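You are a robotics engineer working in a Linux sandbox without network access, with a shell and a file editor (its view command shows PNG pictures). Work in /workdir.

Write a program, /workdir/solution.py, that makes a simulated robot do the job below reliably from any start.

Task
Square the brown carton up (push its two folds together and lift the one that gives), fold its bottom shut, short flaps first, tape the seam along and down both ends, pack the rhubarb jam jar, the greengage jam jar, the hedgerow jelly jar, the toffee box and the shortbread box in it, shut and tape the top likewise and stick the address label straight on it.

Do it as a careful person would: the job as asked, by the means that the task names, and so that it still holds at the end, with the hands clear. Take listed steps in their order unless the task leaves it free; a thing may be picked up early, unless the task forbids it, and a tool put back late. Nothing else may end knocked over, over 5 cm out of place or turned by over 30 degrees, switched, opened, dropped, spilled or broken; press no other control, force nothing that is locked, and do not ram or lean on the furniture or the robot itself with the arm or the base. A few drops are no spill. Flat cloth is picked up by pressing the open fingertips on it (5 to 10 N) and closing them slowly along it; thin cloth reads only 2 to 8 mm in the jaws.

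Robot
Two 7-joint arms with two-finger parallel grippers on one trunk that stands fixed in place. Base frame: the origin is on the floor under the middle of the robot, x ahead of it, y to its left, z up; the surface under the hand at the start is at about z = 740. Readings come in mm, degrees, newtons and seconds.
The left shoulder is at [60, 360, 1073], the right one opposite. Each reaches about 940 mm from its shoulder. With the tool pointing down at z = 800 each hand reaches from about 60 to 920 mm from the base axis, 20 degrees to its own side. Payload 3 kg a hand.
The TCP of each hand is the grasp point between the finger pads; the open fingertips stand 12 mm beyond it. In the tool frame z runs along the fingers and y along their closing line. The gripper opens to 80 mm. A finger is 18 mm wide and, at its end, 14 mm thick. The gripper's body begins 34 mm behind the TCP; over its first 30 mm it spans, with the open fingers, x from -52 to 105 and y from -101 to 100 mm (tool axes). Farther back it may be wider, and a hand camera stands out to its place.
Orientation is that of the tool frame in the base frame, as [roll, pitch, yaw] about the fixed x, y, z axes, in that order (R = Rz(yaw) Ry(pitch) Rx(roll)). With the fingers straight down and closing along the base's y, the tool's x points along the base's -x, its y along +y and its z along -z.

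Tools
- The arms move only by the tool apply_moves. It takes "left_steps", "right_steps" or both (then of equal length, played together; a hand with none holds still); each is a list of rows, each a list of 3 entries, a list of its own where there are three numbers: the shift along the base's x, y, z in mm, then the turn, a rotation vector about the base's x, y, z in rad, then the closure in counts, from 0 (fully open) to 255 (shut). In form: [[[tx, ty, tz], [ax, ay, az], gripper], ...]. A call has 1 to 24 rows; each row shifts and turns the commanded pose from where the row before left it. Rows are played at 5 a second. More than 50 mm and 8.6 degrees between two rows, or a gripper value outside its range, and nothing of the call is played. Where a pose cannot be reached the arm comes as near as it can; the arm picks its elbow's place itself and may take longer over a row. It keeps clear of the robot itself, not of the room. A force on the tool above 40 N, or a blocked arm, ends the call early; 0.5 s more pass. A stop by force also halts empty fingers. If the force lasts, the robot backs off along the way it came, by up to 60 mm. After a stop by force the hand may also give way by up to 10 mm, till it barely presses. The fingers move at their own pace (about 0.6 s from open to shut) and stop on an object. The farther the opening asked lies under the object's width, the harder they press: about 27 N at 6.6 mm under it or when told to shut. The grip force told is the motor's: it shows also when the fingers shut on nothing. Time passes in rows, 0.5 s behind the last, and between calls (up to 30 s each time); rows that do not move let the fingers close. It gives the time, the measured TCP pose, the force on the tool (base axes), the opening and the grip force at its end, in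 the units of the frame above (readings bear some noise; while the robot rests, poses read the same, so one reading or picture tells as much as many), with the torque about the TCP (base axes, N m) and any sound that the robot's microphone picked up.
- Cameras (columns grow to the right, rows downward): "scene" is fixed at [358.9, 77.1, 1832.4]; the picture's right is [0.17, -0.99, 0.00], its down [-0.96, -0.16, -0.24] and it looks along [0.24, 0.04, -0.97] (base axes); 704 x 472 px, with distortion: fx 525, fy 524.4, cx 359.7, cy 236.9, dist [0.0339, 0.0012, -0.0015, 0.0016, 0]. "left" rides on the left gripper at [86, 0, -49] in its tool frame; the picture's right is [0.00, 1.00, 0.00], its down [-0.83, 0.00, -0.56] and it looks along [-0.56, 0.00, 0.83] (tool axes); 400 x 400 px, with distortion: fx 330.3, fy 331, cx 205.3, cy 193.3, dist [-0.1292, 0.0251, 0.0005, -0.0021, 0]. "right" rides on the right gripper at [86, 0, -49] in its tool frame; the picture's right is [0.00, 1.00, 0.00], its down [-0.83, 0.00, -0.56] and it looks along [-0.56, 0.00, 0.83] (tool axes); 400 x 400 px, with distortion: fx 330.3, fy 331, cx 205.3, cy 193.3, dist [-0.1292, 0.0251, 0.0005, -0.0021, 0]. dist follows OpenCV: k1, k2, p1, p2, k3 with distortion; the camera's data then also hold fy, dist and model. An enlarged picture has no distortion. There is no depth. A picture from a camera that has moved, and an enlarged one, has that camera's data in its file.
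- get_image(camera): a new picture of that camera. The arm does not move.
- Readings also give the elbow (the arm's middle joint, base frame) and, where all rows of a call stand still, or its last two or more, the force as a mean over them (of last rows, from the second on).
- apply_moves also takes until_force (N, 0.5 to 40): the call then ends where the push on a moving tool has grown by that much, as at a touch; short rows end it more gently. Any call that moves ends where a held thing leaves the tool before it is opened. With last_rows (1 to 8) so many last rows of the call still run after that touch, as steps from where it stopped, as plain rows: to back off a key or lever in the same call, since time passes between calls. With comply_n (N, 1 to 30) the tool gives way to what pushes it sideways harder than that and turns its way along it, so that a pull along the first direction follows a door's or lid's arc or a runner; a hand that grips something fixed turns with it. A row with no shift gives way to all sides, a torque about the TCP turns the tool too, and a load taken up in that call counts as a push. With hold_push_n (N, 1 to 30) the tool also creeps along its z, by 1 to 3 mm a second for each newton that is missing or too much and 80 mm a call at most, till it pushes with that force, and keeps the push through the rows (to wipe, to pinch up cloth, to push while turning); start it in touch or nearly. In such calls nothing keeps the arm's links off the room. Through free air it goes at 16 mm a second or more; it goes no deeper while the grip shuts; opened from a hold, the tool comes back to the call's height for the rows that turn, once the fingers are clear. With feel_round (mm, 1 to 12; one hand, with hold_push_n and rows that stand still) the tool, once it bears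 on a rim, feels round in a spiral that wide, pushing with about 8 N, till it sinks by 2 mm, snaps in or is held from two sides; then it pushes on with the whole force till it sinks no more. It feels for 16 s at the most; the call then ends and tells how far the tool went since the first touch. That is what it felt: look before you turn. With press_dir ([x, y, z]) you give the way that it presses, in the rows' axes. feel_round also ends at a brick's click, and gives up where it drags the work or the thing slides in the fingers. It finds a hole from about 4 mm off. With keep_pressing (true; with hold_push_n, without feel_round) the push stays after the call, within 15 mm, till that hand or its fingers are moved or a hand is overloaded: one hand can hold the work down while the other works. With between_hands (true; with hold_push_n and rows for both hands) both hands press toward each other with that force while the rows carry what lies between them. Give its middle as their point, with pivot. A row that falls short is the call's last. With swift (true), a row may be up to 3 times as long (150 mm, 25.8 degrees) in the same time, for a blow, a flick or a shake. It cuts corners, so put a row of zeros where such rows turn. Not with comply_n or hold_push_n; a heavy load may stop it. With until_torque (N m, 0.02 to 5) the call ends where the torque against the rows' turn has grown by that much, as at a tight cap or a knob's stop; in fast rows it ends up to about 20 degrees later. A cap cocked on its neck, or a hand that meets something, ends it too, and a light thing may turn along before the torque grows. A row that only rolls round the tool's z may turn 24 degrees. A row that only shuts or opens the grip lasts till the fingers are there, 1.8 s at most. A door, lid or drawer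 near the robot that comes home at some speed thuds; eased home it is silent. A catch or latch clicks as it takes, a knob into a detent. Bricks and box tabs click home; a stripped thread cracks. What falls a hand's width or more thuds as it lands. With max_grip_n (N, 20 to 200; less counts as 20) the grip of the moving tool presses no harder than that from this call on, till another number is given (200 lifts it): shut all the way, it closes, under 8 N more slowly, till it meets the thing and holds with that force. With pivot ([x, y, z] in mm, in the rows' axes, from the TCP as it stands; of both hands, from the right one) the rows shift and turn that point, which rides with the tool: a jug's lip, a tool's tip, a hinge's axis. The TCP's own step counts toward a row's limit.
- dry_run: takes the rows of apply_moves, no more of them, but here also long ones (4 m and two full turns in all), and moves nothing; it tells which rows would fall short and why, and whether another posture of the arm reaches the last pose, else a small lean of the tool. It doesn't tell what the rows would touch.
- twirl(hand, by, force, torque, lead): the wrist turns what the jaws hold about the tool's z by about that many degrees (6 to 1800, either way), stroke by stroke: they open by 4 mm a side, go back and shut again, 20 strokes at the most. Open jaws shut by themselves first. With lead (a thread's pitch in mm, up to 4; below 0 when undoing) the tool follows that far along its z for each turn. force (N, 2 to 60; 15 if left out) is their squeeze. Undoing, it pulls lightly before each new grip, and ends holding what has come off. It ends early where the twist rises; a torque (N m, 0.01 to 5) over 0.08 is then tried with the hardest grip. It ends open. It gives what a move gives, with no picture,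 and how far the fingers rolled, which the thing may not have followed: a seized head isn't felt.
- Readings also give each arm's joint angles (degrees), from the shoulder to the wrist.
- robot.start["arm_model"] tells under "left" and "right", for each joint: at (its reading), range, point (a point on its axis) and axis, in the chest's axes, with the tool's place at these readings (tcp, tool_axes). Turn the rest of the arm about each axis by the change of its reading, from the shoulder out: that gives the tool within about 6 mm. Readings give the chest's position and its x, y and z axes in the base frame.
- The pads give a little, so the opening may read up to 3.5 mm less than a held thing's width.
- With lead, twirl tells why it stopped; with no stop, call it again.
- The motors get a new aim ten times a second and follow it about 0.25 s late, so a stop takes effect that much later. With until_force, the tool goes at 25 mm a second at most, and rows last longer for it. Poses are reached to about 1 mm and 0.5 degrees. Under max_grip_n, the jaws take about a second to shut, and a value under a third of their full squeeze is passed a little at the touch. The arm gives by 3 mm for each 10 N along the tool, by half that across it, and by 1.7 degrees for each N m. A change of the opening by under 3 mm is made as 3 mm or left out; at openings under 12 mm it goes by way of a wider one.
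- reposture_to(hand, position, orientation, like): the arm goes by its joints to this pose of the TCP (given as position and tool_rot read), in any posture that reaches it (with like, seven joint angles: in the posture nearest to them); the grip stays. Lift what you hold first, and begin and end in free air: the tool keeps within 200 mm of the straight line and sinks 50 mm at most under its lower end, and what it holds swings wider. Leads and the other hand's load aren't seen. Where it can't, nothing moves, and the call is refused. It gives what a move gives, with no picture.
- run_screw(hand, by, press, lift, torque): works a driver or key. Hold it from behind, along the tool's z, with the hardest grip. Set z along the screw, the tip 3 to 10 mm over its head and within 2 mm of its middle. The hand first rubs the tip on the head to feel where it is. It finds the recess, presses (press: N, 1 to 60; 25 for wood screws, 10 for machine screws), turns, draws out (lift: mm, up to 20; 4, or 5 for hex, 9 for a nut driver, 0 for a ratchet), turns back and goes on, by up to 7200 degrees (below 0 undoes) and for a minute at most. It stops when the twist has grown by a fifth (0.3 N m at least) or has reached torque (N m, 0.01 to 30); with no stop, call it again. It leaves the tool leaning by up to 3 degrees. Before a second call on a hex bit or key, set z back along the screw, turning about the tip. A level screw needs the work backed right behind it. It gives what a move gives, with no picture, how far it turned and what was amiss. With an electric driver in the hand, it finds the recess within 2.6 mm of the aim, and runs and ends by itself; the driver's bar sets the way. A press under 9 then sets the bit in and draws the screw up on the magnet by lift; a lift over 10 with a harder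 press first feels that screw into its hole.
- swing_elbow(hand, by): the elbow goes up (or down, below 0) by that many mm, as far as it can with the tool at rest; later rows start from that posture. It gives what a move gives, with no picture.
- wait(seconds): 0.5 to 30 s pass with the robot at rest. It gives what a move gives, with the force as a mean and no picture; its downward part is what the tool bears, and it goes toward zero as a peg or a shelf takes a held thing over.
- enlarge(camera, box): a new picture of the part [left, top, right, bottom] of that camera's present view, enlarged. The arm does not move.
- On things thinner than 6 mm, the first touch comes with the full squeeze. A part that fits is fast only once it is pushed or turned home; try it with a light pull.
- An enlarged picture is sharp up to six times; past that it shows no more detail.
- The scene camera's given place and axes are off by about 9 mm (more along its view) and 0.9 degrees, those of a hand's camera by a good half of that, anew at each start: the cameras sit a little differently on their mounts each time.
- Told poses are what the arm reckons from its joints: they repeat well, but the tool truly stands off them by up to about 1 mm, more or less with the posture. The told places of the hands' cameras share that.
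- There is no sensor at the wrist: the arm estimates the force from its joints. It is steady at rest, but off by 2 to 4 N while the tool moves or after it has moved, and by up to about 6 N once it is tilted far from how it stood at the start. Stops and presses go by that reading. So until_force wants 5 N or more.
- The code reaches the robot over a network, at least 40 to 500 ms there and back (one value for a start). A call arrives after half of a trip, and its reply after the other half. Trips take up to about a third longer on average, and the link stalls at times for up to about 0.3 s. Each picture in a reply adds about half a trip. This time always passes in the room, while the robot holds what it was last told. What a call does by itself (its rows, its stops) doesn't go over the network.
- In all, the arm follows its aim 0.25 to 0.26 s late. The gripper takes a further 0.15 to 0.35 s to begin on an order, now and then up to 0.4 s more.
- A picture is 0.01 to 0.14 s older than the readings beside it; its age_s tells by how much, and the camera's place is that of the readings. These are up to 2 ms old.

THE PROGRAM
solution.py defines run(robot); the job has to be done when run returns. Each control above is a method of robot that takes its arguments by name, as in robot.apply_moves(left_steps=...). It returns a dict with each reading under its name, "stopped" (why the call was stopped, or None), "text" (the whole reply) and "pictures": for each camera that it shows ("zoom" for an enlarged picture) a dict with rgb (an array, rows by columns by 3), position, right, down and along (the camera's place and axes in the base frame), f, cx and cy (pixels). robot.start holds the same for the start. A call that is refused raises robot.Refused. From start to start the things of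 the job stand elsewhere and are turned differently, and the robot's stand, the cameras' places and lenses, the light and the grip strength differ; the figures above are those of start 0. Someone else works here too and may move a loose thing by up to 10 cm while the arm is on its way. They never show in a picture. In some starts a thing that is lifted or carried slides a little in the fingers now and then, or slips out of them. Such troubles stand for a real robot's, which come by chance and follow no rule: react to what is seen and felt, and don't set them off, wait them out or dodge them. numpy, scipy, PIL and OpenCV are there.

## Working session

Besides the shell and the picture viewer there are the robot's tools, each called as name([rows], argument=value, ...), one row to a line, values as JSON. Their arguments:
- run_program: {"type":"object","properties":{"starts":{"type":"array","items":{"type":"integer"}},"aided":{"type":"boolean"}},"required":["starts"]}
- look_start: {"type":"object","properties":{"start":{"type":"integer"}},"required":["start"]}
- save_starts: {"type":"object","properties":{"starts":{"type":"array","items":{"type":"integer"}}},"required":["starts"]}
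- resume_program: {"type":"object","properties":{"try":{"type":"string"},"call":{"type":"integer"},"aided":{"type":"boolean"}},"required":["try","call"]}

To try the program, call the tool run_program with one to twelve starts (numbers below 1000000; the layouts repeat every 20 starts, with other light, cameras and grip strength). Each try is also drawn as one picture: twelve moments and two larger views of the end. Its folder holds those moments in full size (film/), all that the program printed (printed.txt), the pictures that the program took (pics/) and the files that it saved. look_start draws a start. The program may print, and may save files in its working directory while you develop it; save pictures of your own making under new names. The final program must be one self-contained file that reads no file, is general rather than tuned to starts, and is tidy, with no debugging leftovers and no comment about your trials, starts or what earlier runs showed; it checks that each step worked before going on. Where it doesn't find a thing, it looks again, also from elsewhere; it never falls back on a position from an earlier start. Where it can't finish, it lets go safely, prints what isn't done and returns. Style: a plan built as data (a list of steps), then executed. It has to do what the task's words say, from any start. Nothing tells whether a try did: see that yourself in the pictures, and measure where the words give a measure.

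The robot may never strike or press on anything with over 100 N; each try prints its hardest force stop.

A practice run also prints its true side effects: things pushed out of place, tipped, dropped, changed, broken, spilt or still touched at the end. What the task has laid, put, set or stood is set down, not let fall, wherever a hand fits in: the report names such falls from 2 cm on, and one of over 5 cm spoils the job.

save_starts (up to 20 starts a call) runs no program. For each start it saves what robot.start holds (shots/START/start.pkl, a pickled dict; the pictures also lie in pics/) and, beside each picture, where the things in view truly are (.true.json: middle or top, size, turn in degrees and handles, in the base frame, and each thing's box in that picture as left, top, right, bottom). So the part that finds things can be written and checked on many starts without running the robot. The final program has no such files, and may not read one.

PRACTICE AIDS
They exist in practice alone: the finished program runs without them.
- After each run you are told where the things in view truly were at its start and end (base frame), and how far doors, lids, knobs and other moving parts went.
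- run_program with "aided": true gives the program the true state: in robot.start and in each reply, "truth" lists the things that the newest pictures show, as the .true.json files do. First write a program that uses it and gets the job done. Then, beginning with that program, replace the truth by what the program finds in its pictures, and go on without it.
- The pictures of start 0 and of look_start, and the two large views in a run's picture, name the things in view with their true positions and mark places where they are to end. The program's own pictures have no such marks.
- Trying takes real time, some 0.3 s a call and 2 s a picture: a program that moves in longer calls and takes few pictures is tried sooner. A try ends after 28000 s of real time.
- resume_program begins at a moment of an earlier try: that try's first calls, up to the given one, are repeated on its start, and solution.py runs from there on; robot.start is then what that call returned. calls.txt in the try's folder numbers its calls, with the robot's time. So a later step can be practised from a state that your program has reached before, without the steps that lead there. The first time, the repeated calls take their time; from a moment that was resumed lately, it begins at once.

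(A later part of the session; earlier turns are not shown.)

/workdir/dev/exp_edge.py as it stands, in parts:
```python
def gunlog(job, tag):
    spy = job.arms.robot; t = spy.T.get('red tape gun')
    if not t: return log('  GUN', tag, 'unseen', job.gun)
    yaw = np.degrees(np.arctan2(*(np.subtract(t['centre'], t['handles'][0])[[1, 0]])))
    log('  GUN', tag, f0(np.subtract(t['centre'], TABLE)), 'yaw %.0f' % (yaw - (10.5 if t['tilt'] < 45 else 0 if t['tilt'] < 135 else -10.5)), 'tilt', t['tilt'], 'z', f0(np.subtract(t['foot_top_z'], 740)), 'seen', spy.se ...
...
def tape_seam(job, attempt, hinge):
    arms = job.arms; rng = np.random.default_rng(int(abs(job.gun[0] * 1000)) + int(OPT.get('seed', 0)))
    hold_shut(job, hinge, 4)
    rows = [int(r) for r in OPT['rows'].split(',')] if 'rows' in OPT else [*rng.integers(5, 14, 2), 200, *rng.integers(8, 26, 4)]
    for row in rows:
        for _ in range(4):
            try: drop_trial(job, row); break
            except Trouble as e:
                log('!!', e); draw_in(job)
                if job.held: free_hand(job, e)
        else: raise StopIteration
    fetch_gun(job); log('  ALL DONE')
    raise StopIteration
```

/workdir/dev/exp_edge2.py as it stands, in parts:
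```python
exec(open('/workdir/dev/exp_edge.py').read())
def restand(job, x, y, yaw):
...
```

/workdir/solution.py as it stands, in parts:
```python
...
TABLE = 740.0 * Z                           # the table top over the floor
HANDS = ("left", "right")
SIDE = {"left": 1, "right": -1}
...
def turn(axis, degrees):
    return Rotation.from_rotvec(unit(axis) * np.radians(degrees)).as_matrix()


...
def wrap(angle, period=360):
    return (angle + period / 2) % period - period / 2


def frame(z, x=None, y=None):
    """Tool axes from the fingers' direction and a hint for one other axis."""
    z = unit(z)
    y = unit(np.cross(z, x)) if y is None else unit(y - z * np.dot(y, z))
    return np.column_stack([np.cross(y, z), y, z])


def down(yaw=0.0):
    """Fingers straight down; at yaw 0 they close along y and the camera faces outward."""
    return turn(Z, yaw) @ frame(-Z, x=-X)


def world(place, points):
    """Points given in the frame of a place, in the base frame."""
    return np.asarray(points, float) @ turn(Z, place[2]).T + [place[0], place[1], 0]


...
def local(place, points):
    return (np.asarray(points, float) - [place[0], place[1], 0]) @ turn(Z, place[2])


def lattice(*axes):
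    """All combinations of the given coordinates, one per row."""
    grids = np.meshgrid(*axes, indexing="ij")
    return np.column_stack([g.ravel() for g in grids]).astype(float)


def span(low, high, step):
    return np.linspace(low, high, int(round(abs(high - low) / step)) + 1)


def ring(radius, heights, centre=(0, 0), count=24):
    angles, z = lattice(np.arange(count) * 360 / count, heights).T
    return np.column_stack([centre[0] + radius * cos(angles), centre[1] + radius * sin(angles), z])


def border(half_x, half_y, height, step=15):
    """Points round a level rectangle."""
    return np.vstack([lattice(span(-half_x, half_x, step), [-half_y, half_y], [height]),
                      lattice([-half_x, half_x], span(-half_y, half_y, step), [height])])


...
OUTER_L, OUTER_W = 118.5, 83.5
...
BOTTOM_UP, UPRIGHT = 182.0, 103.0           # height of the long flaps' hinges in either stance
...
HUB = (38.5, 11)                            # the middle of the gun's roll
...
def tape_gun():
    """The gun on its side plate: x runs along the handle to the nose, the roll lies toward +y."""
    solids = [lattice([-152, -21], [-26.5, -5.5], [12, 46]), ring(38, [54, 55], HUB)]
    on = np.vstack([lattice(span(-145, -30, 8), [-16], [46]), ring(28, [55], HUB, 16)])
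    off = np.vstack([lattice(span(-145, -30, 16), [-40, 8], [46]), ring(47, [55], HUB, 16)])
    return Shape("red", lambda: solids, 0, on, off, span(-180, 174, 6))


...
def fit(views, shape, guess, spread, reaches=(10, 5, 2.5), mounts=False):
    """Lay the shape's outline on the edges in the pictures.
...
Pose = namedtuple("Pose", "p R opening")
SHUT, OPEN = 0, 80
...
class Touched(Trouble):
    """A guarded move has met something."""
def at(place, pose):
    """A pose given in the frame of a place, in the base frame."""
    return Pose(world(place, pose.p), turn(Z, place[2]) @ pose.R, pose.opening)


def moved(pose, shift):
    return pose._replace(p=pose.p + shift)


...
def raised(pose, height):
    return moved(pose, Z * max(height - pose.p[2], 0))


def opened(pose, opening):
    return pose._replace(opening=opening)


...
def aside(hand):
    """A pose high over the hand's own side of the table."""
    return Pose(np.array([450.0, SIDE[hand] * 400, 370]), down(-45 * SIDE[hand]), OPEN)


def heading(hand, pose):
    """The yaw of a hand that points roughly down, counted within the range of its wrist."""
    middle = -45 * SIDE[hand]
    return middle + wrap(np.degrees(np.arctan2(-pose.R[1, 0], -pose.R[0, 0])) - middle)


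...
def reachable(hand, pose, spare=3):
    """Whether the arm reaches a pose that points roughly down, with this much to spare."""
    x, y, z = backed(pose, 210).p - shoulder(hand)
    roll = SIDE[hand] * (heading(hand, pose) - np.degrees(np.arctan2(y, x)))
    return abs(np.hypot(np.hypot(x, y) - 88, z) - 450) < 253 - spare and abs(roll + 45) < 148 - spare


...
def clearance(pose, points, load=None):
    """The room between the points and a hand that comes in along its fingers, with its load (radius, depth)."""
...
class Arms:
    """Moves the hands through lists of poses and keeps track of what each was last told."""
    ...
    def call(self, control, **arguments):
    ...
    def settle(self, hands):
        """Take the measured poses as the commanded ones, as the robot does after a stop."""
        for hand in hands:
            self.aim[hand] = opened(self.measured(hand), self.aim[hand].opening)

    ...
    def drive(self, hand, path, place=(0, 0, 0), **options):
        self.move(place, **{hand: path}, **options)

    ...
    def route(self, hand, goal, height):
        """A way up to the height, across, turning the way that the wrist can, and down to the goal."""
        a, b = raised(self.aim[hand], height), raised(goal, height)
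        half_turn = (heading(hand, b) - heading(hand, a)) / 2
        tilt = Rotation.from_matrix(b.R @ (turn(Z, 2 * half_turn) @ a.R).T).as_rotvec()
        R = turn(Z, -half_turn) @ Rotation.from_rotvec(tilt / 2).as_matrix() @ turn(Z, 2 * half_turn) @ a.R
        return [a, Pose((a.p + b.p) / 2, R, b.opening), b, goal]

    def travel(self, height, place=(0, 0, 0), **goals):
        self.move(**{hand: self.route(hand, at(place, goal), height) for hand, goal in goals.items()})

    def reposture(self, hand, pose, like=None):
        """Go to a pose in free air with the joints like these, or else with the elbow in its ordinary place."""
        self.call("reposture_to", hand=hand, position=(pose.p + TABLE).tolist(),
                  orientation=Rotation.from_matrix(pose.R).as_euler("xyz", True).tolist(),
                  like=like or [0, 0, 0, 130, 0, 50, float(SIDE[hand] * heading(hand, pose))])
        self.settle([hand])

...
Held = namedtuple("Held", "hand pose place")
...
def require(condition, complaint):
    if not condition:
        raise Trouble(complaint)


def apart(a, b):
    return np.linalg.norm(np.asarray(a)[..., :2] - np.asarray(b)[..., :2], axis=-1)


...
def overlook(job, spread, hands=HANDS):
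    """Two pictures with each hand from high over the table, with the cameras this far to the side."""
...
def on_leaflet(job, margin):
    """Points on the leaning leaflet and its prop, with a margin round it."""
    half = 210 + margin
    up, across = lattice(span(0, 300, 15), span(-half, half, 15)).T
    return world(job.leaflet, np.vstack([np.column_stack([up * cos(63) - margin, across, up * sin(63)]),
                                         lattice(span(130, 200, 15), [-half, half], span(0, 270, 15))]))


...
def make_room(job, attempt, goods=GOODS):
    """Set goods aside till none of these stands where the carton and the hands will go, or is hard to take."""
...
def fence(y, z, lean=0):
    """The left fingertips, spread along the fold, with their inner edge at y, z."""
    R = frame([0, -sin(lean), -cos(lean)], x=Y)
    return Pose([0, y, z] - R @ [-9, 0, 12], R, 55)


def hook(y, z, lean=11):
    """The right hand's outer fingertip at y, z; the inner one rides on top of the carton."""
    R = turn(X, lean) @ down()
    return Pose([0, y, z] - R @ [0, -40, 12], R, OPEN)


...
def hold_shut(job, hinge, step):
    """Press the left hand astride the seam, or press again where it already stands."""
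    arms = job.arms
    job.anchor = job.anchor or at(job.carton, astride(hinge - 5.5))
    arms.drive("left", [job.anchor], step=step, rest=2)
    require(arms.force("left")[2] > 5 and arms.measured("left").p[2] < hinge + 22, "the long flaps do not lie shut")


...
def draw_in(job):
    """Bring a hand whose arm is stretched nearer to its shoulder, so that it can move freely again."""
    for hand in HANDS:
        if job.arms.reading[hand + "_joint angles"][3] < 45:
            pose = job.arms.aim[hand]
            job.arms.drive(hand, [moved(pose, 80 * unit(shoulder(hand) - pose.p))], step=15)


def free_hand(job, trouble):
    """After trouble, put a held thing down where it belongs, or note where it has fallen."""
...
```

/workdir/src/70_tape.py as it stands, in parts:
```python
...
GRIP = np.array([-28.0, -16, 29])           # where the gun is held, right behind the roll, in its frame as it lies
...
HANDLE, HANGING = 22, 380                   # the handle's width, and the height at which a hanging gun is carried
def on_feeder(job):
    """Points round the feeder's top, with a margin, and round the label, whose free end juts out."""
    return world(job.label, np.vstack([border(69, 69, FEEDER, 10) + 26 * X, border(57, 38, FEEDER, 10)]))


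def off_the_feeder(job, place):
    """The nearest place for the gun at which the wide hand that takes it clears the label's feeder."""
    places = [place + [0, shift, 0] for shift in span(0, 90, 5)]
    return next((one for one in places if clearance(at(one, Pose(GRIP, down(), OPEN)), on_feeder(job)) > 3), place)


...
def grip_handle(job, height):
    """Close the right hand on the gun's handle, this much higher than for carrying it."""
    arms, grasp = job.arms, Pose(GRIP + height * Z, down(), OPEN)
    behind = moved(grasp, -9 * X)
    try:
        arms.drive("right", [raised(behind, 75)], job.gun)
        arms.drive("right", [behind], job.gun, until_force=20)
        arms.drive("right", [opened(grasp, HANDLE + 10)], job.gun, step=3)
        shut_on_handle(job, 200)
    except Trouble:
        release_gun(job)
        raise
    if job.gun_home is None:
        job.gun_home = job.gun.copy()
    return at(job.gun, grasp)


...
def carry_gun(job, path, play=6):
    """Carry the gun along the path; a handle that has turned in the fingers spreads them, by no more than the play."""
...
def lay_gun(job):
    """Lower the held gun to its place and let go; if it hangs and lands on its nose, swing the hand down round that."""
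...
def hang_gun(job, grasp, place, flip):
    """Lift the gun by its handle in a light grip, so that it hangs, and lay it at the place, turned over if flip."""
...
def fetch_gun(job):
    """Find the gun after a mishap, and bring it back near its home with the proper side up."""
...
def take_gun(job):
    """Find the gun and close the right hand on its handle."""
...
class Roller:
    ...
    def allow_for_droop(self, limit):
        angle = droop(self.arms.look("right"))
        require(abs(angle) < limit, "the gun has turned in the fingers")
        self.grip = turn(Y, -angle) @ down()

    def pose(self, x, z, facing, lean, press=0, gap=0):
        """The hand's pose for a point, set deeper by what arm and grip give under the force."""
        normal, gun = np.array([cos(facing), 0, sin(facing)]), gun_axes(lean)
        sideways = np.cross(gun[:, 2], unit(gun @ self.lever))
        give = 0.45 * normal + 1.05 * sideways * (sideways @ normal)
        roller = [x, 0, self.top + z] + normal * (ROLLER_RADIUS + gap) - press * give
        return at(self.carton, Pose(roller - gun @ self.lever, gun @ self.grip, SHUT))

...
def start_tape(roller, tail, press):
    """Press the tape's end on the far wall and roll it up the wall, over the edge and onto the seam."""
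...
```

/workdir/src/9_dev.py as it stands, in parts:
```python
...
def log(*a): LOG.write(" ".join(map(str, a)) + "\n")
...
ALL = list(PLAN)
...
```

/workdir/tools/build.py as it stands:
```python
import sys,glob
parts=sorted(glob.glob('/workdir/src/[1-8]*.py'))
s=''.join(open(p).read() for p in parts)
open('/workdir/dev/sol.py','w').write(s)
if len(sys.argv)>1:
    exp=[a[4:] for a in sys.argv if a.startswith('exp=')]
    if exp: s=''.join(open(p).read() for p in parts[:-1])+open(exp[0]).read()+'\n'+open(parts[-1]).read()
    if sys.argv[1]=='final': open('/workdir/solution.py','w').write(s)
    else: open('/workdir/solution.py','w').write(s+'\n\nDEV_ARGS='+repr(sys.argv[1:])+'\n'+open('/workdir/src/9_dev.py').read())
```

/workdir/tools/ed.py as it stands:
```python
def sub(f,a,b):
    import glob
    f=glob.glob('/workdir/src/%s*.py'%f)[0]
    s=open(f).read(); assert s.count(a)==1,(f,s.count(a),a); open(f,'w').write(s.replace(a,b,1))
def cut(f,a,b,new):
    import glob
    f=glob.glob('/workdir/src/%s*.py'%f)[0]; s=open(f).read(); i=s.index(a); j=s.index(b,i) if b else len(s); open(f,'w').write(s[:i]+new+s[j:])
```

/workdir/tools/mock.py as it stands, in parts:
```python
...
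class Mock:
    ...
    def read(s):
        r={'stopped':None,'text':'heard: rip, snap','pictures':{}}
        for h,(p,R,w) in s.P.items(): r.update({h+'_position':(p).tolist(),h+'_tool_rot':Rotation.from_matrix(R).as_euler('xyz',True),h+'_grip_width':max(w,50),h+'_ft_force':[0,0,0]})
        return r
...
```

```bash
cd /workdir && grep -h -A12 "^200 free_hand:1926 repo\|^182 free_hand:1926 repo" runs/0[6-9]*/log.txt | cut -c1-150; grep -h "hold_shut" runs/094_start106/log.txt runs/094_start113/log.txt runs/094_start114/log.txt runs/094_start115/log.txt | cut -c1-100 | head -30; cat dev/exp_edge.py | head -30
```

```text
200 free_hand:1926 repo |r 662,-199,323 F-3,0,2 w28 q15,14,-0,102,3,65,19 (543,193,871 y-179.0 t90) Bb90 Bw92 Fb90 Lb90 Rb90 Rw88 ['heard: thud'] stop
201 set_down:599 appl |r 667,-203,29 F-1,-0,2 w0g21 q14,41,1,108,5,32,16 (544,192,871 y-179.0 t90) Bb88 Bw92 Fb88 Lb90 Rb90 Rw88  
202 release_gun:1446 appl |r 662,-202,179 F-1,-1,0 w80 q14,23,0,110,4,47,18 (544,192,871 y-179.0 t90) Bb88 Bw92 Fb88 Lb90 Rb90 Rw88  
203 free_hand:1933 appl |r 662,-202,179 F-0,-2,0 w80 q14,23,0,110,4,47,18 (544,192,871 y-179.0 t90) Bb88 Bw92 Fb88 Lb90 Rb90 Rw88  
204 free_hand:1934 appl |r 662,-202,198 F0,-1,-2 w80 q14,22,0,110,4,49,18 (544,192,871 y-179.0 t90) Bb88 Bw92 Fb88 Lb90 Rb90 Rw88  
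205 overlook:674 appl |r 423,-251,582 F-0,-2,1 w80 q13,-14,0,94,6,120,15 (544,192,871 y-179.0 t90) Bb88 Bw92 Fb88 Lb90 Rb90 Rw88  
207 overlook:674 appl |r 523,-250,533 F-1,0,-1 w80 q12,-11,0,100,1,95,13 (544,192,871 y-179.0 t90) Bb88 Bw92 Fb88 Lb90 Rb90 Rw88  
  GUN overlook 616,-21,27 yaw 9 tilt 176 z -12,67 seen 201 est [ 696.7 -188.2   -4.8]
   search 31 [ 434.  -66. -168.] 0.47
   search 15 [ 424.  -26. -168.] 0.97
   fit red [ 424.  -26. -168.] -> [ 422.5  -25.7 -169.3] [48 49]
  DRAG 40.69903102140199
209 drag_gun:1507 appl |r 386,-43,314 F-1,2,-1 w40 q31,-21,14,146,5,43,3 (544,192,871 y-179.0 t90) Bb88 Bw92 Fb88 Lb90 Rb90 Rw88 ['right hand out of r
--
182 free_hand:1926 repo |r 506,-200,313 F-1,-0,1 w27 q2,-12,15,134,11,58,-4 (547,195,871 y179.0 t90) Bb88 Bw91 Fb88 Lb90 Rb90 Rw89 ['heard: thud'] sto
183 set_down:599 appl |r 518,-201,73 F-1,-1,3 w0g17 q4,19,13,140,5,22,-3 <red  3,35,49 t177> (547,194,871 y179.0 t90) Bb85 Bw91 Fb86 Lb90 Rb90 Rw89  s
184 lay_gun:1480 appl |r 524,-198,94 F-2,-0,-0 w0g18 q4,17,14,139,5,25,-3 (547,194,871 y179.0 t90) Bb85 Bw91 Fb86 Lb90 Rb90 Rw89  
185 lay_gun:1482 appl |r 524,-199,72 F-1,-1,4 w0g18 q6,20,12,139,3,22,-1 <red  9,39,48 t179> (547,194,871 y179.0 t90) Bb83 Bw91 Fb84 Lb90 Rb90 Rw89  s
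   moved red tape gun 504,-160,768 -> 508,-194,767 t176 seen 185
186 release_gun:1446 appl |r 517,-200,180 F-2,-0,0 w80 q5,3,14,140,6,37,-2 (547,194,871 y179.0 t90) Bb83 Bw91 Fb84 Lb90 Rb90 Rw89  
187 free_hand:1933 appl |r 517,-200,180 F-2,-0,0 w80 q5,3,14,140,6,37,-2 (547,194,871 y179.0 t90) Bb83 Bw91 Fb84 Lb90 Rb90 Rw89  
188 free_hand:1934 appl |r 517,-200,199 F-1,0,0 w80 q5,1,14,140,7,40,-2 (547,194,871 y179.0 t90) Bb83 Bw91 Fb84 Lb90 Rb90 Rw89  
189 overlook:674 appl |r 421,-250,582 F-1,1,1 w80 q2,-14,10,94,6,121,13 (547,194,871 y179.0 t90) Bb83 Bw92 Fb84 Lb90 Rb90 Rw88  
191 overlook:674 appl |r 521,-250,534 F-1,1,0 w80 q2,-11,10,100,2,95,11 (547,194,871 y179.0 t90) Bb83 Bw92 Fb84 Lb90 Rb90 Rw88  
  GUN overlook 508,-194,27 yaw -60 tilt 176 z -13,68 seen 188 est [ 542.2 -176.7   16.1]
   search 31 [ 508. -196.  -78.] 0.43
   search 15 [ 518. -196.  -54.] 0.87
189 hold_shut:1336 appl |l 457,108,196 F-4,-2,17 w49 q5,-1,27,142,1,38,31 (546,191,871 y180.0 t90) B
190 hold_shut:1336 appl |l 457,108,196 F-4,-2,17 w49 q5,-1,27,142,1,38,31 (546,191,871 y180.0 t90) B
175 hold_shut:1336 appl |l 414,109,196 F1,1,18 w49 q42,-7,-7,149,-2,37,36 (501,192,871 y180.0 t90) B
176 hold_shut:1336 appl |l 414,109,196 F1,1,18 w49 q42,-7,-7,149,-2,37,36 (501,192,871 y180.0 t90) B
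165 hold_shut:1336 appl |l 451,108,196 F-1,0,20 w49 q4,-2,28,143,2,38,31 (538,190,871 y180.0 t90) Bb
166 hold_shut:1336 appl |l 451,108,196 F-1,0,20 w49 q4,-2,28,143,2,38,31 (538,190,871 y180.0 t90) Bb
165 hold_shut:1336 appl |l 458,108,196 F-3,1,17 w49 q6,-1,27,142,0,38,31 (548,189,871 y179.0 t90) Bb
166 hold_shut:1336 appl |l 458,108,196 F-3,1,17 w49 q6,-1,27,142,0,38,31 (548,189,871 y179.0 t90) Bb
def gunlog(job, tag):
    spy = job.arms.robot; t = spy.T.get('red tape gun')
    if not t: return log('  GUN', tag, 'unseen', job.gun)
    yaw = np.degrees(np.arctan2(*(np.subtract(t['centre'], t['handles'][0])[[1, 0]])))
    log('  GUN', tag, f0(np.subtract(t['centre'], TABLE)), 'yaw %.0f' % (yaw - (10.5 if t['tilt'] < 45 else 0 if t['tilt'] < 135 else -10.5)), 'tilt', t['tilt'], 'z', f0(np.subtract(t['foot_top_z'], 740)), 'seen', spy.seen['red tape gun'], 'est', job.gun)
_hang, _drag, _search, _tip = hang_gun, shove_gun, search, tip_gun_over
def hang_gun(job, grasp, place, flip): gunlog(job, 'HANG'); _hang(job, grasp, place, flip); gunlog(job, 'hung')
def shove_gun(job, *a): gunlog(job, 'DRAG'); _drag(job, *a); gunlog(job, 'dragged')
def tip_gun_over(job, *a): gunlog(job, 'TIP'); _tip(job, *a); gunlog(job, 'tipped')
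def search(views, shape, spots, yaws=None):
    r = _search(views, shape, spots, yaws)
    if shape.colour == 'tape' or shape.colour == 'red' and len(spots) > 3000: log('   search', shape.colour, len(shape.on), r[0], '%.2f' % r[1])
    return r
def drop_trial(job, cutrow):
    arms, hinge = job.arms, BOTTOM_UP
    top, tail = hinge + CARD / 2, TAILS[hinge]
    take_gun(job)
    carton, roller = job.carton, Roller(job, top)
    if cutrow >= 100:
        yaw = cutrow - 200
        R = turn(Z, yaw) @ gun_axes(90) @ down()
        low = Pose(np.array([job.gun[0] + 30, job.gun[1] + 20, 110]) - turn(Z, yaw) @ [66, 0, 0], R, SHUT)
        try:
            carry_gun(job, [moved(arms.aim['right'], 120 * Z), raised(low, 200)._replace(R=gun_axes(90) @ down()), raised(low, 200), low]); arms.grip('right', 60); arms.drive('right', [backed(arms.aim['right'], 60)], step=140, swift=True); arms.wait(1); e = Slipped('edge')
        except Trouble as t: e = t
        log('  DROP edge', yaw, e); return free_hand(job, e)
    ready = roller.pose(OUTER_L, -tail, 0, 3, gap=18)
    abreast = moved(ready, turn(Z, carton[2]) @ [0, -190, 0])
    path = [*round_the_nose(moved(arms.aim["right"], 30 * Z), moved(abreast, (56 + tail - top) * Z)), abreast, ready]
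    play, n = arms.play, [0]
```

```bash
cd /workdir && cat > /tmp/e1.py <<'EOF'
import sys; sys.path.insert(0,'/workdir/tools')
from ed import sub
# stops are heeded after every kind of move
sub('40','''        self.aim.update({hand: track[-1] for hand, track in tracks.items()})
        if reply["stopped"]:
            self.settle(HANDS)
            reason = reply["stopped"].split(";")[0]
            raise (Slipped if "left the tool" in reason else Touched if "as was asked" in reason else Trouble)(reason)
        if "out of reach"''','''        self.aim.update({hand: track[-1] for hand, track in tracks.items()})
        self.heed(reply["stopped"])
        if "out of reach"''')
sub('40','''    def move(self, place''','''    def heed(self, stop):
        """If a move was stopped, raise the trouble that did it."""
        if stop:
            self.settle(HANDS)
            reason = stop.split(";")[0]
            raise (Slipped if "left the tool" in reason else Touched if "as was asked" in reason else Trouble)(reason)

    def move(self, place''')
sub('40','''        self.call("reposture_to", hand=hand, position=(pose.p + TABLE).tolist(),
                  orientation=Rotation.from_matrix(pose.R).as_euler("xyz", True).tolist(),
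                  like=like or [0, 0, 0, 130, 0, 50, float(SIDE[hand] * heading(hand, pose))])
        self.settle([hand])
''','''        reply = self.call("reposture_to", hand=hand, position=(pose.p + TABLE).tolist(),
                          orientation=Rotation.from_matrix(pose.R).as_euler("xyz", True).tolist(),
                          like=like or [0, 0, 0, 130, 0, 50, float(SIDE[hand] * heading(hand, pose))])
        self.heed(reply["stopped"])
        self.settle([hand])
''')
sub('50','raised(arms.aim[hand], 2 * target[2] + 110)','raised(arms.aim[hand], max(2 * target[2] + 110, 270))')
sub('80','''        arms.reposture(hand, raised(pose, 330))
    except Trouble:''','''        arms.reposture(hand, raised(pose, 330))
    except Slipped:
        job.held = None
    except Trouble:''')
# something under the fingers at the folds
sub('60','''    arms.move(wall, [fence(123, 30), fence(123, 3.5)], [hook(-284, 30), hook(-284, 6.2)], step=10, until_force=15)
''','''    try:
        arms.move(wall, [fence(123, 30), fence(123, 3.5)], [hook(-284, 30), hook(-284, 6.2)], step=10, until_force=15)
    except Touched:
        arms.travel(330, **{hand: aside(hand) for hand in HANDS})
        make_room(job, attempt=1)
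        raise
''')
sub('80','square_up, 6)','square_up, 8)')
sub('80','tape_seam, 8, [BOTTOM_UP]','tape_seam, 12, [BOTTOM_UP]')
sub('80','tape_seam, 8, [UPRIGHT]','tape_seam, 12, [UPRIGHT]')
sub('80','put_gun_back, 6, [BOTTOM_UP]','put_gun_back, 8, [BOTTOM_UP]')
sub('80','put_gun_back, 6, [UPRIGHT]','put_gun_back, 8, [UPRIGHT]')
sub('70','''    roller.allow_for_droop(9 + attempt)
    start_tape(roller, tail, 11 + attempt)''','''    roller.allow_for_droop(min(9 + attempt, 16))
    start_tape(roller, tail, min(11 + attempt, 18))''')
# the gun: slide it where that is possible, and hang it well over the table
sub('70','''BUTT, NOSE = -134, 150 ''','''SLIDING_GRIP = Pose(GRIP + 17 * Z, down(), OPEN)
BUTT, NOSE = -134, 150 ''')
sub('70','''def grip_handle(job, height):
    """Close the right hand on the gun's handle, this much higher than for carrying it."""
    arms, grasp = job.arms, Pose(GRIP + height * Z, down(), OPEN)
    behind = moved(grasp, -9 * X)
''','''def grip_handle(job, grasp):
    """Close the right hand on the gun's handle; returns the grasp in the base frame."""
    arms, behind = job.arms, moved(grasp, -9 * X)
''')
sub('70','''SLIDING_GRIP = Pose(GRIP + 17 * Z, down(), OPEN)
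''','''CARRYING, SLIDING = Pose(GRIP, down(), OPEN), Pose(GRIP + 17 * Z, down(), OPEN)
''')
sub('70','clearance(at(one, Pose(GRIP, down(), OPEN)), on_feeder(job))','clearance(at(one, CARRYING), on_feeder(job))')
sub('70','''        grip_handle(job, 17)
        job.arms.drive("right", [Pose(GRIP + 17 * Z, down(), SHUT)], place, step=10)
''','''        grip_handle(job, SLIDING)
        job.arms.drive("right", [opened(SLIDING, SHUT)], place, step=10, sweep=4)
''')
sub('70','''    """Lift the gun by its handle in a light grip, so that it hangs, and lay it at the place, turned over if flip."""
''','''    """Lift the gun by its handle in a light grip, so that it hangs, and lay it at the place, turned over if flip.

    It comes down from beyond the place, well away from the table's front edge.
    """
''')
sub('70','''    carry_gun(job, arms.route("right", raised(rest._replace(R=turn(Y, -30 * flip) @ rest.R), HANGING), HANGING))
''','''    beyond = Pose(rest.p + 200 * X, turn(Y, -30 * flip) @ rest.R, SHUT)
    carry_gun(job, arms.route("right", raised(beyond, HANGING), HANGING))
''')
sub('70','''def first_free(job, poses, height, *points):
    """The first of these poses round the gun that the right hand reaches from this height past all things, or None."""
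    carton = [border(OUTER_L + 5, OUTER_W + 10, level) for level in (20, BOTTOM_UP)]
    left_hand = [ring(120, [300], job.anchor.p)] if job.anchor else []
    points = np.vstack([on_leaflet(job, 10), on_feeder(job), world(job.carton, np.vstack(carton)), *left_hand, *points])
    return next((pose for pose in (at(job.gun, pose) for pose in poses) if clearance(pose, points) > 3
                 and reachable("right", pose) and reachable("right", raised(pose, height))), None)
''','''def round_the_gun(job):
    """Points on the leaflet, the feeder, the carton and the left hand while it holds the carton."""
    carton = [border(OUTER_L + 5, OUTER_W + 10, level) for level in (20, BOTTOM_UP)]
    left_hand = [ring(120, [300], job.anchor.p)] if job.anchor else []
    return np.vstack([on_leaflet(job, 10), on_feeder(job), world(job.carton, np.vstack(carton)), *left_hand])


def first_free(job, poses, height, *points):
    """The first of these poses round the gun that the right hand reaches from this height past all things, or None."""
    points = np.vstack([round_the_gun(job), *points])
    return next((pose for pose in (at(job.gun, pose) for pose in poses) if clearance(pose, points) > 3
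                 and reachable("right", pose) and reachable("right", raised(pose, height))), None)


def slides_freely(job, place):
    """Whether the lying gun, and the hand on its handle, pass all things on the way to the place."""
    points, start, end = round_the_gun(job), at(job.gun, SLIDING), at(place, SLIDING)
    low = cKDTree(points[points[:, 2] < 100, :2])
    gun = np.vstack([lattice(span(-152, 0, 10), [-27, -5], [0]), ring(55, [0], HUB, 36),
                     lattice(span(70, NOSE + 8, 10), [-62, -20], [0])]) - GRIP
    way = [np.array([*(start.p + (end.p - start.p) * k)[:2], place[2] + wrap(job.gun[2] - place[2]) * (1 - k)])
           for k in span(0, 1, 1 / 16)]
    hands = [at(spot, SLIDING._replace(p=SLIDING.p * Z)) for spot in way]
    return (all(low.query(world(spot, gun)[:, :2])[0].min() > 10 for spot in way)
            and all(clearance(hand, points) > 3 and reachable("right", hand) for hand in hands))
''')
sub('70','''        if (face > 0 and apart(job.gun, job.gun_home) < 110 and abs(wrap(job.gun[2] - job.gun_home[2])) < 30
                and first_free(job, [Pose(GRIP + 17 * Z, down(), OPEN)], 220)):
            return
''','''        if face > 0 and first_free(job, [SLIDING], 220):
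            if apart(job.gun, job.gun_home) < 110 and abs(wrap(job.gun[2] - job.gun_home[2])) < 30:
                return
            if slides_freely(job, place):
                job.arms.travel(220, job.gun, right=raised(SLIDING, 150))
                return slide_gun(job, place)
''')
sub('70','right=Pose(GRIP + 150 * Z, down(), OPEN))','right=moved(CARRYING, 150 * Z))')
sub('70','grip_handle(job, 0), job.gun)','grip_handle(job, CARRYING), job.gun)')
sub('70','rest = at(place, Pose(GRIP, down(), OPEN))','rest = at(place, CARRYING)')
EOF
python3 /tmp/e1.py && cat > dev/exp_slide.py <<'EOF'
exec(open('/workdir/dev/exp_edge.py').read().split('def drop_trial')[0])
_slide, _free = slide_gun, slides_freely
def slide_gun(job, place):
    far = apart(job.gun, place) > 1
    if far: gunlog(job, 'SLIDE')
    _slide(job, place)
def slides_freely(job, place):
    r = _free(job, place); log('   slides_freely', job.gun, place, r); return r
def displace(job, rng, low, high):
    arms = job.arms
    take_gun(job)
    points = round_the_gun(job); tree = cKDTree(points[points[:, 2] < 100, :2])
    gun = np.vstack([lattice(span(-152, 0, 10), [-27, -5], [0]), ring(55, [0], HUB, 36), lattice(span(70, 158, 10), [-62, -20], [0])])
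    for _ in range(3000):
        goal = job.gun_home + [rng.uniform(-60, 80), rng.uniform(0, 200), rng.choice([-1, 1]) * rng.uniform(low, high)]
        rest = at(goal, CARRYING)
        if tree.query(world(goal, gun)[:, :2])[0].min() > 14 and clearance(rest, points) > 8 and reachable('right', rest, 10) and reachable('right', raised(rest, 140), 10) and local(job.carton, world(goal, gun))[:, 1].max() < -90: break
    else: goal = job.gun_home + [0, 120, 0]; rest = at(goal, CARRYING)
    log('  DISPLACE', goal)
    job.held = Held('right', rest, goal)
    carry_gun(job, arms.route('right', raised(rest, 120), 130)); lay_gun(job)
def overturn(job):
    place = off_the_feeder(job, job.gun_home) * [1, 1, 0] + [0, 45, 0]
    job.gun = fit(overlook(job, 250, ['right']), tape_gun(), job.gun, [10, 10, 8])[0]
    grasp = first_free(job, [Pose(np.array([BUTT, GRIP[1], GRIP[2]]), down(yaw) @ turn(Y, tilt), 50) for tilt in (0, 20, -20) for yaw in (0, 180)], HANGING)
    require(grasp, 'no grasp for the test')
    hang_gun(job, grasp, place, True)
def tape_seam(job, attempt, hinge):
    global slides_freely
    rng = np.random.default_rng(int(abs(job.gun[0] * 1000)))
    hold_shut(job, hinge, 4)
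    def guarded(f):
        for _ in range(3):
            try: return f()
            except Trouble as e:
                log('!!', e); draw_in(job)
                if job.held: free_hand(job, e)
        raise StopIteration
    for low, high in ((35, 60), (60, 110), (20, 50)):
        guarded(lambda: displace(job, rng, low, high))
    guarded(lambda: fetch_gun(job)); guarded(lambda: overturn(job)); guarded(lambda: fetch_gun(job))
    slides_freely = lambda job, place: False
    guarded(lambda: displace(job, rng, 35, 70))
    guarded(lambda: take_gun(job)); gunlog(job, 'END'); log('  ALL DONE')
    raise StopIteration
_move, once = Arms.move, []
def move(self, place=(0, 0, 0), left=(), right=(), **o):
    _move(self, place, left, right, **o)
    if left and right and o.get('until_force') == 15 and not once:
        once.append(1); raise Touched('touched for the test')
Arms.move = move
EOF
python3 tools/build.py tries=3 exp=dev/exp_slide.py && python3 -c "import ast;ast.parse(open('solution.py').read())" && grep -n "^[A-Z, ]* = " src/70_tape.py | head -6
```

```text
3:GRIP = np.array([-28.0, -16, 29])           # where the gun is held, right behind the roll, in its frame as it lies
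4:LEVER = np.array([171.0, -34, 0])           # from the grip to the roller
5:CARRYING, SLIDING = Pose(GRIP, down(), OPEN), Pose(GRIP + 17 * Z, down(), OPEN)
6:BUTT, NOSE = -134, 150                      # the last place to hold its handle, and its front end
7:HANDLE, HANGING = 22, 380                   # the handle's width, and the height at which a hanging gun is carried
62:        R = Rotation.from_rotvec(way * part).as_matrix() @ start.R
```

run_program(starts=[122,121,113,104], aided=true)

```text
start 122: the program ran to its end; ended at 895 s after 339 calls; force stops 0; side effects: parcel back bottom is still touched; parcel front bottom is still touched; parcel gun is still touched; picture: runs/100_start122/film.png
truly, at the start (base frame, mm): brown carton middle [595.0, -5.0, 742.0], turned -90.0 degrees; rhubarb jam jar middle [456.0, 200.0, 771.0], turned -66.0 degrees; brown carton inside top [550.0, -5.0, 823.0], turned -90.0 degrees; greengage jam jar middle [794.0, 251.0, 771.0], turned 114.0 degrees; hedgerow jelly jar middle [548.0, 253.0, 771.0], turned -152.0 degrees; toffee box middle [800.0, 90.0, 770.0], turned 20.0 degrees; shortbread box middle [628.0, 288.0, 767.0], turned 106.0 degrees; address label middle [685.0, -520.0, 815.0], turned -90.0 degrees; brown carton back wall middle [595.0, -165.0, 751.0], turned to 178.0 degrees (shut 90.0, open 0.0); brown carton back bottom flap middle [504.0, -165.0, 751.0], turned to 0.0 degrees (shut 90.0, open 0.0); red tape gun middle [619.0, -373.0, 769.0], turned 5.0 degrees; brown carton back top flap middle [686.0, -165.0, 751.0], turned to 0.0 degrees (shut 90.0, open 0.0); brown carton left bottom flap middle [508.0, 30.0, 748.0], turned to 0.0 degrees (shut 90.0, open 0.0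); brown carton left wall middle [595.0, 30.0, 748.0], turned to 2.0 degrees (shut 90.0, open 0.0); brown carton front bottom flap middle [504.0, -5.0, 742.0], turned to 0.0 degrees (shut 90.0, open 0.0); brown carton front top flap middle [686.0, -5.0, 742.0], turned to 0.0 degrees (shut 90.0, open 0.0)
truly, at the end (base frame, mm): brown carton middle [544.0, 156.0, 871.0], turned 179.0 degrees; rhubarb jam jar middle [433.0, 341.0, 771.0], turned -66.0 degrees; brown carton inside top [543.0, 74.0, 916.0], turned 179.0 degrees; greengage jam jar middle [794.0, 251.0, 771.0], turned 114.0 degrees; hedgerow jelly jar middle [530.0, 353.0, 771.0], turned -152.0 degrees; toffee box middle [778.0, 94.0, 770.0], turned 0.0 degrees; shortbread box middle [615.0, 353.0, 767.0], turned -180.0 degrees; address label middle [685.0, -520.0, 815.0], turned -90.0 degrees; brown carton right bottom flap middle [465.0, 74.0, 919.0], turned to 89.5 degrees (shut 90.0, open 0.0); red tape gun middle [624.0, -343.0, 769.0], turned -1.0 degrees; brown carton right wall middle [424.0, 76.0, 871.0], turned to 88.6 degrees (shut 90.0, open 0.0); brown carton back bottom flap middle [539.0, 33.0, 926.0], turned to 84.2 degrees (shut 90.0, open 0.0); brown carton front bottom flap middle [544.0, 115.0, 926.0], turned to 84.2 degrees (shut 90.0, open 0.0); brown carton back wall middle [538.0, -8.0, 871.0], turned to 91.4 degrees (shut 90.0, open 0.0); brown carton left bottom flap middle [617.0, 74.0, 919.0], turned to 89.5 degrees (shut 90.0, open 0.0); brown carton right top flap middle [424.0, 76.0, 784.0], turned to 0.0 degrees (shut 90.0, open 0.0)
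truly, parts that move: brown carton back wall turns from 90 (shut) to 0 (open) degrees: 178 at the start, 49.5 to 178 on the way, 91.4 at the end; brown carton back bottom flap turns from 90 (shut) to 0 (open) degrees: 0 at the start, -0.1 to 90.3 on the way, 84.2 at the end; brown carton back top flap turns from 90 (shut) to 0 (open) degrees: 0 at the start, 0 to 1 on the way, 0.8 at the end; brown carton left bottom flap turns from 90 (shut) to 0 (open) degrees: 0 at the start, 0 to 141.1 on the way, 89.5 at the end; brown carton left wall turns from 90 (shut) to 0 (open) degrees: 2 at the start, 2 to 130.5 on the way, 88.9 at the end; brown carton front bottom flap turns from 90 (shut) to 0 (open) degrees: 0 at the start, 0 to 90.3 on the way, 84.2 at the end; brown carton front top flap turns from 90 (shut) to 0 (open) degrees: 0 at the start, 0 to 0.7 on the way, 0.6 at the end; brown carton left top flap turns from 90 (shut) to 0 (open) degrees: 0 at the start, 0 to 0 on the way, 0 at the end
clear the work spot: stopped in row 5 (left hand): the held thing left the tool
square the carton up: touched for the test
stopped

start 121: the program ran to its end; ended at 1347 s after 535 calls; force stops 2, the hardest at 40 N; side effects: parcel back bottom is still touched; parcel front bottom is still touched; parcel gun is still touched; picture: runs/100_start121/film.png
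truly, at the start (base frame, mm): brown carton middle [640.0, 162.0, 742.0], turned -90.0 degrees; rhubarb jam jar middle [594.0, 357.0, 771.0], turned -98.0 degrees; brown carton inside top [596.0, 162.0, 823.0], turned -90.0 degrees; greengage jam jar middle [315.0, 459.0, 771.0], turned 161.0 degrees; hedgerow jelly jar middle [414.0, 37.0, 771.0], turned 115.0 degrees; toffee box middle [432.0, 256.0, 770.0], turned 162.0 degrees; shortbread box middle [735.0, 351.0, 767.0], turned 132.0 degrees; address label middle [569.0, -377.0, 815.0], turned -90.0 degrees; brown carton back bottom flap middle [550.0, 1.0, 751.0], turned to 0.0 degrees (shut 90.0, open 0.0); brown carton back wall middle [641.0, 2.0, 751.0], turned to 178.0 degrees (shut 90.0, open 0.0); brown carton left bottom flap middle [552.0, 196.0, 748.0], turned to 0.0 degrees (shut 90.0, open 0.0); red tape gun middle [544.0, -187.0, 769.0], turned 17.0 degrees; brown carton front bottom flap middle [549.0, 161.0, 742.0], turned to 0.0 degrees (shut 90.0, open 0.0); brown carton back top flap middle [733.0, 3.0, 751.0], turned to 0.0 degrees (shut 90.0, open 0.0); brown carton left wall middle [640.0, 197.0, 748.0], turned to 2.0 degrees (shut 90.0, open 0.0); carton leaflet middle [882.0, 63.0, 873.0], turned -93.0 degrees
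truly, at the end (base frame, mm): brown carton middle [553.0, 190.0, 871.0], turned 179.0 degrees; rhubarb jam jar middle [647.0, 402.0, 771.0], turned -98.0 degrees; greengage jam jar middle [334.0, 462.0, 771.0], turned 162.0 degrees; hedgerow jelly jar middle [359.0, 402.0, 771.0], turned 115.0 degrees; toffee box middle [431.0, 498.0, 770.0], turned -179.0 degrees; shortbread box middle [735.0, 351.0, 767.0], turned 131.0 degrees; address label middle [569.0, -377.0, 815.0], turned -90.0 degrees; brown carton right bottom flap middle [473.0, 108.0, 919.0], turned to 89.4 degrees (shut 90.0, open 0.0); red tape gun middle [552.0, -156.0, 769.0], turned -1.0 degrees; brown carton right wall middle [432.0, 110.0, 871.0], turned to 87.9 degrees (shut 90.0, open 0.0); brown carton back bottom flap middle [545.0, 66.0, 931.0], turned to 77.5 degrees (shut 90.0, open 0.0); brown carton front bottom flap middle [552.0, 150.0, 931.0], turned to 77.9 degrees (shut 90.0, open 0.0); brown carton back wall middle [545.0, 26.0, 871.0], turned to 92.1 degrees (shut 90.0, open 0.0); brown carton left bottom flap middle [625.0, 108.0, 919.0], turned to 89.4 degrees (shut 90.0, open 0.0); brown carton right top flap middle [432.0, 110.0, 784.0], turned to 0.0 degrees (shut 90.0, open 0.0); brown carton front top flap middle [553.0, 190.0, 780.0], turned to 0.6 degrees (shut 90.0, open 0.0)
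truly, parts that move: brown carton back bottom flap turns from 90 (shut) to 0 (open) degrees: 0 at the start, -0.3 to 90.3 on the way, 77.5 at the end; brown carton back wall turns from 90 (shut) to 0 (open) degrees: 178 at the start, 49.2 to 178 on the way, 92.1 at the end; brown carton left bottom flap turns from 90 (shut) to 0 (open) degrees: 0 at the start, 0 to 143 on the way, 89.4 at the end; brown carton front bottom flap turns from 90 (shut) to 0 (open) degrees: 0 at the start, 0 to 90.3 on the way, 77.9 at the end; brown carton back top flap turns from 90 (shut) to 0 (open) degrees: 0 at the start, 0 to 1.5 on the way, 0.7 at the end; brown carton left wall turns from 90 (shut) to 0 (open) degrees: 2 at the start, 2 to 130.8 on the way, 88.8 at the end; brown carton left top flap turns from 90 (shut) to 0 (open) degrees: 0 at the start, 0 to 0 on the way, 0 at the end; brown carton front top flap turns from 90 (shut) to 0 (open) degrees: 0 at the start, 0 to 1 on the way, 0.6 at the end
square the carton up: touched for the test
tape the bottom: stopped in row 3 (left hand): the force on the tool passed its limit at 40 N (the readings ar
stopped

start 113: the program ran to its end; ended at 750 s after 340 calls; force stops 4, the hardest at 40 N; side effects: parcel back bottom is still touched; parcel front bottom is still touched; picture: runs/100_start113/film.png
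truly, at the start (base frame, mm): brown carton middle [391.0, 18.0, 742.0], turned -90.0 degrees; rhubarb jam jar middle [357.0, 185.0, 771.0], turned 106.0 degrees; brown carton inside top [346.0, 18.0, 823.0], turned -90.0 degrees; greengage jam jar middle [382.0, 315.0, 771.0], turned 20.0 degrees; hedgerow jelly jar middle [638.0, 300.0, 771.0], turned 8.0 degrees; toffee box middle [664.0, 96.0, 770.0], turned -16.0 degrees; shortbread box middle [456.0, 248.0, 767.0], turned 98.0 degrees; address label middle [519.0, -527.0, 815.0], turned -91.0 degrees; brown carton back top flap middle [483.0, -141.0, 751.0], turned to 0.0 degrees (shut 90.0, open 0.0); red tape gun middle [537.0, -342.0, 769.0], turned 1.0 degrees; brown carton left top flap middle [478.0, 54.0, 748.0], turned to 0.0 degrees (shut 90.0, open 0.0); carton leaflet middle [835.0, 37.0, 873.0], turned -87.0 degrees; brown carton left wall middle [390.0, 53.0, 748.0], turned to 2.0 degrees (shut 90.0, open 0.0); brown carton front top flap middle [482.0, 19.0, 742.0], turned to 0.0 degrees (shut 90.0, open 0.0); brown carton back wall middle [392.0, -142.0, 751.0], turned to 178.0 degrees (shut 90.0, open 0.0); brown carton left bottom flap middle [303.0, 53.0, 748.0], turned to 0.0 degrees (shut 90.0, open 0.0)
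truly, at the end (base frame, mm): brown carton middle [501.0, 191.0, 872.0], turned -179.0 degrees; rhubarb jam jar middle [683.0, 377.0, 771.0], turned -164.0 degrees; greengage jam jar middle [354.0, 349.0, 771.0], turned 20.0 degrees; hedgerow jelly jar middle [611.0, 359.0, 771.0], turned 3.0 degrees; toffee box middle [779.0, 330.0, 770.0], turned -90.0 degrees; shortbread box middle [671.0, 305.0, 767.0], turned -180.0 degrees; address label middle [519.0, -527.0, 815.0], turned -91.0 degrees; brown carton right bottom flap middle [423.0, 108.0, 919.0], turned to 89.5 degrees (shut 90.0, open 0.0); red tape gun middle [405.0, -311.0, 789.0], turned 6.0 degrees; brown carton right wall middle [383.0, 108.0, 871.0], turned to 88.4 degrees (shut 90.0, open 0.0); brown carton back bottom flap middle [498.0, 68.0, 927.0], turned to 84.0 degrees (shut 90.0, open 0.0); brown carton front bottom flap middle [501.0, 151.0, 927.0], turned to 84.0 degrees (shut 90.0, open 0.0); brown carton back wall middle [499.0, 28.0, 872.0], turned to 91.6 degrees (shut 90.0, open 0.0); brown carton right top flap middle [383.0, 108.0, 784.0], turned to 0.0 degrees (shut 90.0, open 0.0); brown carton left bottom flap middle [576.0, 111.0, 919.0], turned to 89.5 degrees (shut 90.0, open 0.0); brown carton back top flap middle [499.0, 28.0, 781.0], turned to -0.1 degrees (shut 90.0, open 0.0)
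truly, parts that move: brown carton back top flap turns from 90 (shut) to 0 (open) degrees: 0 at the start, -0.7 to 0.9 on the way, -0.1 at the end; brown carton left top flap turns from 90 (shut) to 0 (open) degrees: 0 at the start, 0 to 0 on the way, 0 at the end; brown carton left wall turns from 90 (shut) to 0 (open) degrees: 2 at the start, 2 to 131 on the way, 88.6 at the end; brown carton front top flap turns from 90 (shut) to 0 (open) degrees: 0 at the start, 0 to 1.1 on the way, 1 at the end; brown carton back wall turns from 90 (shut) to 0 (open) degrees: 178 at the start, 49 to 178 on the way, 91.6 at the end; brown carton left bottom flap turns from 90 (shut) to 0 (open) degrees: 0 at the start, 0 to 143.2 on the way, 89.5 at the end; brown carton front bottom flap turns from 90 (shut) to 0 (open) degrees: 0 at the start, 0 to 90.3 on the way, 84 at the end; brown carton back bottom flap turns from 90 (shut) to 0 (open) degrees: 0 at the start, -0.2 to 90.3 on the way, 84 at the end
clear the work spot: the hedgerow jelly jar is not between the fingers
square the carton up: touched for the test
square the carton up: stopped in row 14 (right hand): the force on the tool passed its limit at 40 N (the read
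square the carton up: stopped in row 13 (right hand): the force on the tool passed its limit at 40 N (the read
stopped

start 104: the program ran to its end; ended at 834 s after 335 calls; force stops 0; side effects: parcel back bottom is still touched; parcel front bottom is still touched; parcel gun is still touched; picture: runs/100_start104/film.png
truly, at the start (base frame, mm): brown carton middle [516.0, 91.0, 742.0], turned -96.0 degrees; rhubarb jam jar middle [542.0, 274.0, 771.0], turned -104.0 degrees; brown carton inside top [472.0, 96.0, 823.0], turned -96.0 degrees; greengage jam jar middle [466.0, 291.0, 771.0], turned -173.0 degrees; hedgerow jelly jar middle [782.0, 313.0, 771.0], turned -8.0 degrees; toffee box middle [758.0, 397.0, 770.0], turned -68.0 degrees; shortbread box middle [668.0, 318.0, 767.0], turned -9.0 degrees; address label middle [635.0, -420.0, 815.0], turned -90.0 degrees; brown carton back top flap middle [590.0, -78.0, 751.0], turned to 0.0 degrees (shut 90.0, open 0.0); brown carton right top flap middle [582.0, -112.0, 745.0], turned to -0.0 degrees (shut 90.0, open 0.0); red tape gun middle [572.0, -269.0, 769.0], turned 3.0 degrees; brown carton back wall middle [499.0, -68.0, 751.0], turned to 178.0 degrees (shut 90.0, open 0.0); carton leaflet middle [881.0, -103.0, 873.0], turned -81.0 degrees; brown carton right wall middle [495.0, -103.0, 745.0], turned to 2.0 degrees (shut 90.0, open 0.0); brown carton front top flap middle [607.0, 81.0, 742.0], turned to 0.0 degrees (shut 90.0, open 0.0); brown carton back bottom flap middle [408.0, -58.0, 751.0], turned to 0.0 degrees (shut 90.0, open 0.0)
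truly, at the end (base frame, mm): brown carton middle [544.0, 188.0, 871.0], turned -180.0 degrees; rhubarb jam jar middle [585.0, 422.0, 771.0], turned -104.0 degrees; brown carton inside top [544.0, 107.0, 916.0], turned -180.0 degrees; hedgerow jelly jar middle [782.0, 313.0, 771.0], turned -8.0 degrees; toffee box middle [763.0, 396.0, 770.0], turned 179.0 degrees; shortbread box middle [665.0, 382.0, 767.0], turned 90.0 degrees; address label middle [635.0, -420.0, 815.0], turned -90.0 degrees; brown carton right bottom flap middle [466.0, 106.0, 919.0], turned to 89.4 degrees (shut 90.0, open 0.0); red tape gun middle [578.0, -244.0, 769.0], turned 0.0 degrees; brown carton right wall middle [426.0, 106.0, 871.0], turned to 88.8 degrees (shut 90.0, open 0.0); brown carton back bottom flap middle [541.0, 65.0, 927.0], turned to 83.6 degrees (shut 90.0, open 0.0); brown carton front bottom flap middle [544.0, 148.0, 927.0], turned to 83.6 degrees (shut 90.0, open 0.0); brown carton back wall middle [541.0, 25.0, 871.0], turned to 91.2 degrees (shut 90.0, open 0.0); brown carton left bottom flap middle [619.0, 107.0, 919.0], turned to 89.5 degrees (shut 90.0, open 0.0); brown carton right top flap middle [426.0, 106.0, 784.0], turned to 0.0 degrees (shut 90.0, open 0.0); label feeder middle [661.0, -420.0, 777.0], turned -90.0 degrees
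truly, parts that move: brown carton back top flap turns from 90 (shut) to 0 (open) degrees: 0 at the start, 0 to 0.8 on the way, 0.7 at the end; brown carton right top flap turns from 90 (shut) to 0 (open) degrees: -0 at the start, -0 to -0 on the way, 0 at the end; brown carton back wall turns from 90 (shut) to 0 (open) degrees: 178 at the start, 49.5 to 178 on the way, 91.2 at the end; brown carton right wall turns from 90 (shut) to 0 (open) degrees: 2 at the start, 2 to 130.5 on the way, 88.8 at the end; brown carton front top flap turns from 90 (shut) to 0 (open) degrees: 0 at the start, 0 to 0.9 on the way, 0.7 at the end; brown carton back bottom flap turns from 90 (shut) to 0 (open) degrees: 0 at the start, 0 to 90.3 on the way, 83.6 at the end; brown carton left wall turns from 90 (shut) to 0 (open) degrees: 2 at the start, 2 to 130.5 on the way, 89 at the end; brown carton left bottom flap turns from 90 (shut) to 0 (open) degrees: 0 at the start, 0 to 141.1 on the way, 89.5 at the end
clear the work spot: stopped in row 2 (left hand): the force on the tool changed by as much as was asked
square the carton up: touched for the test
stopped
```

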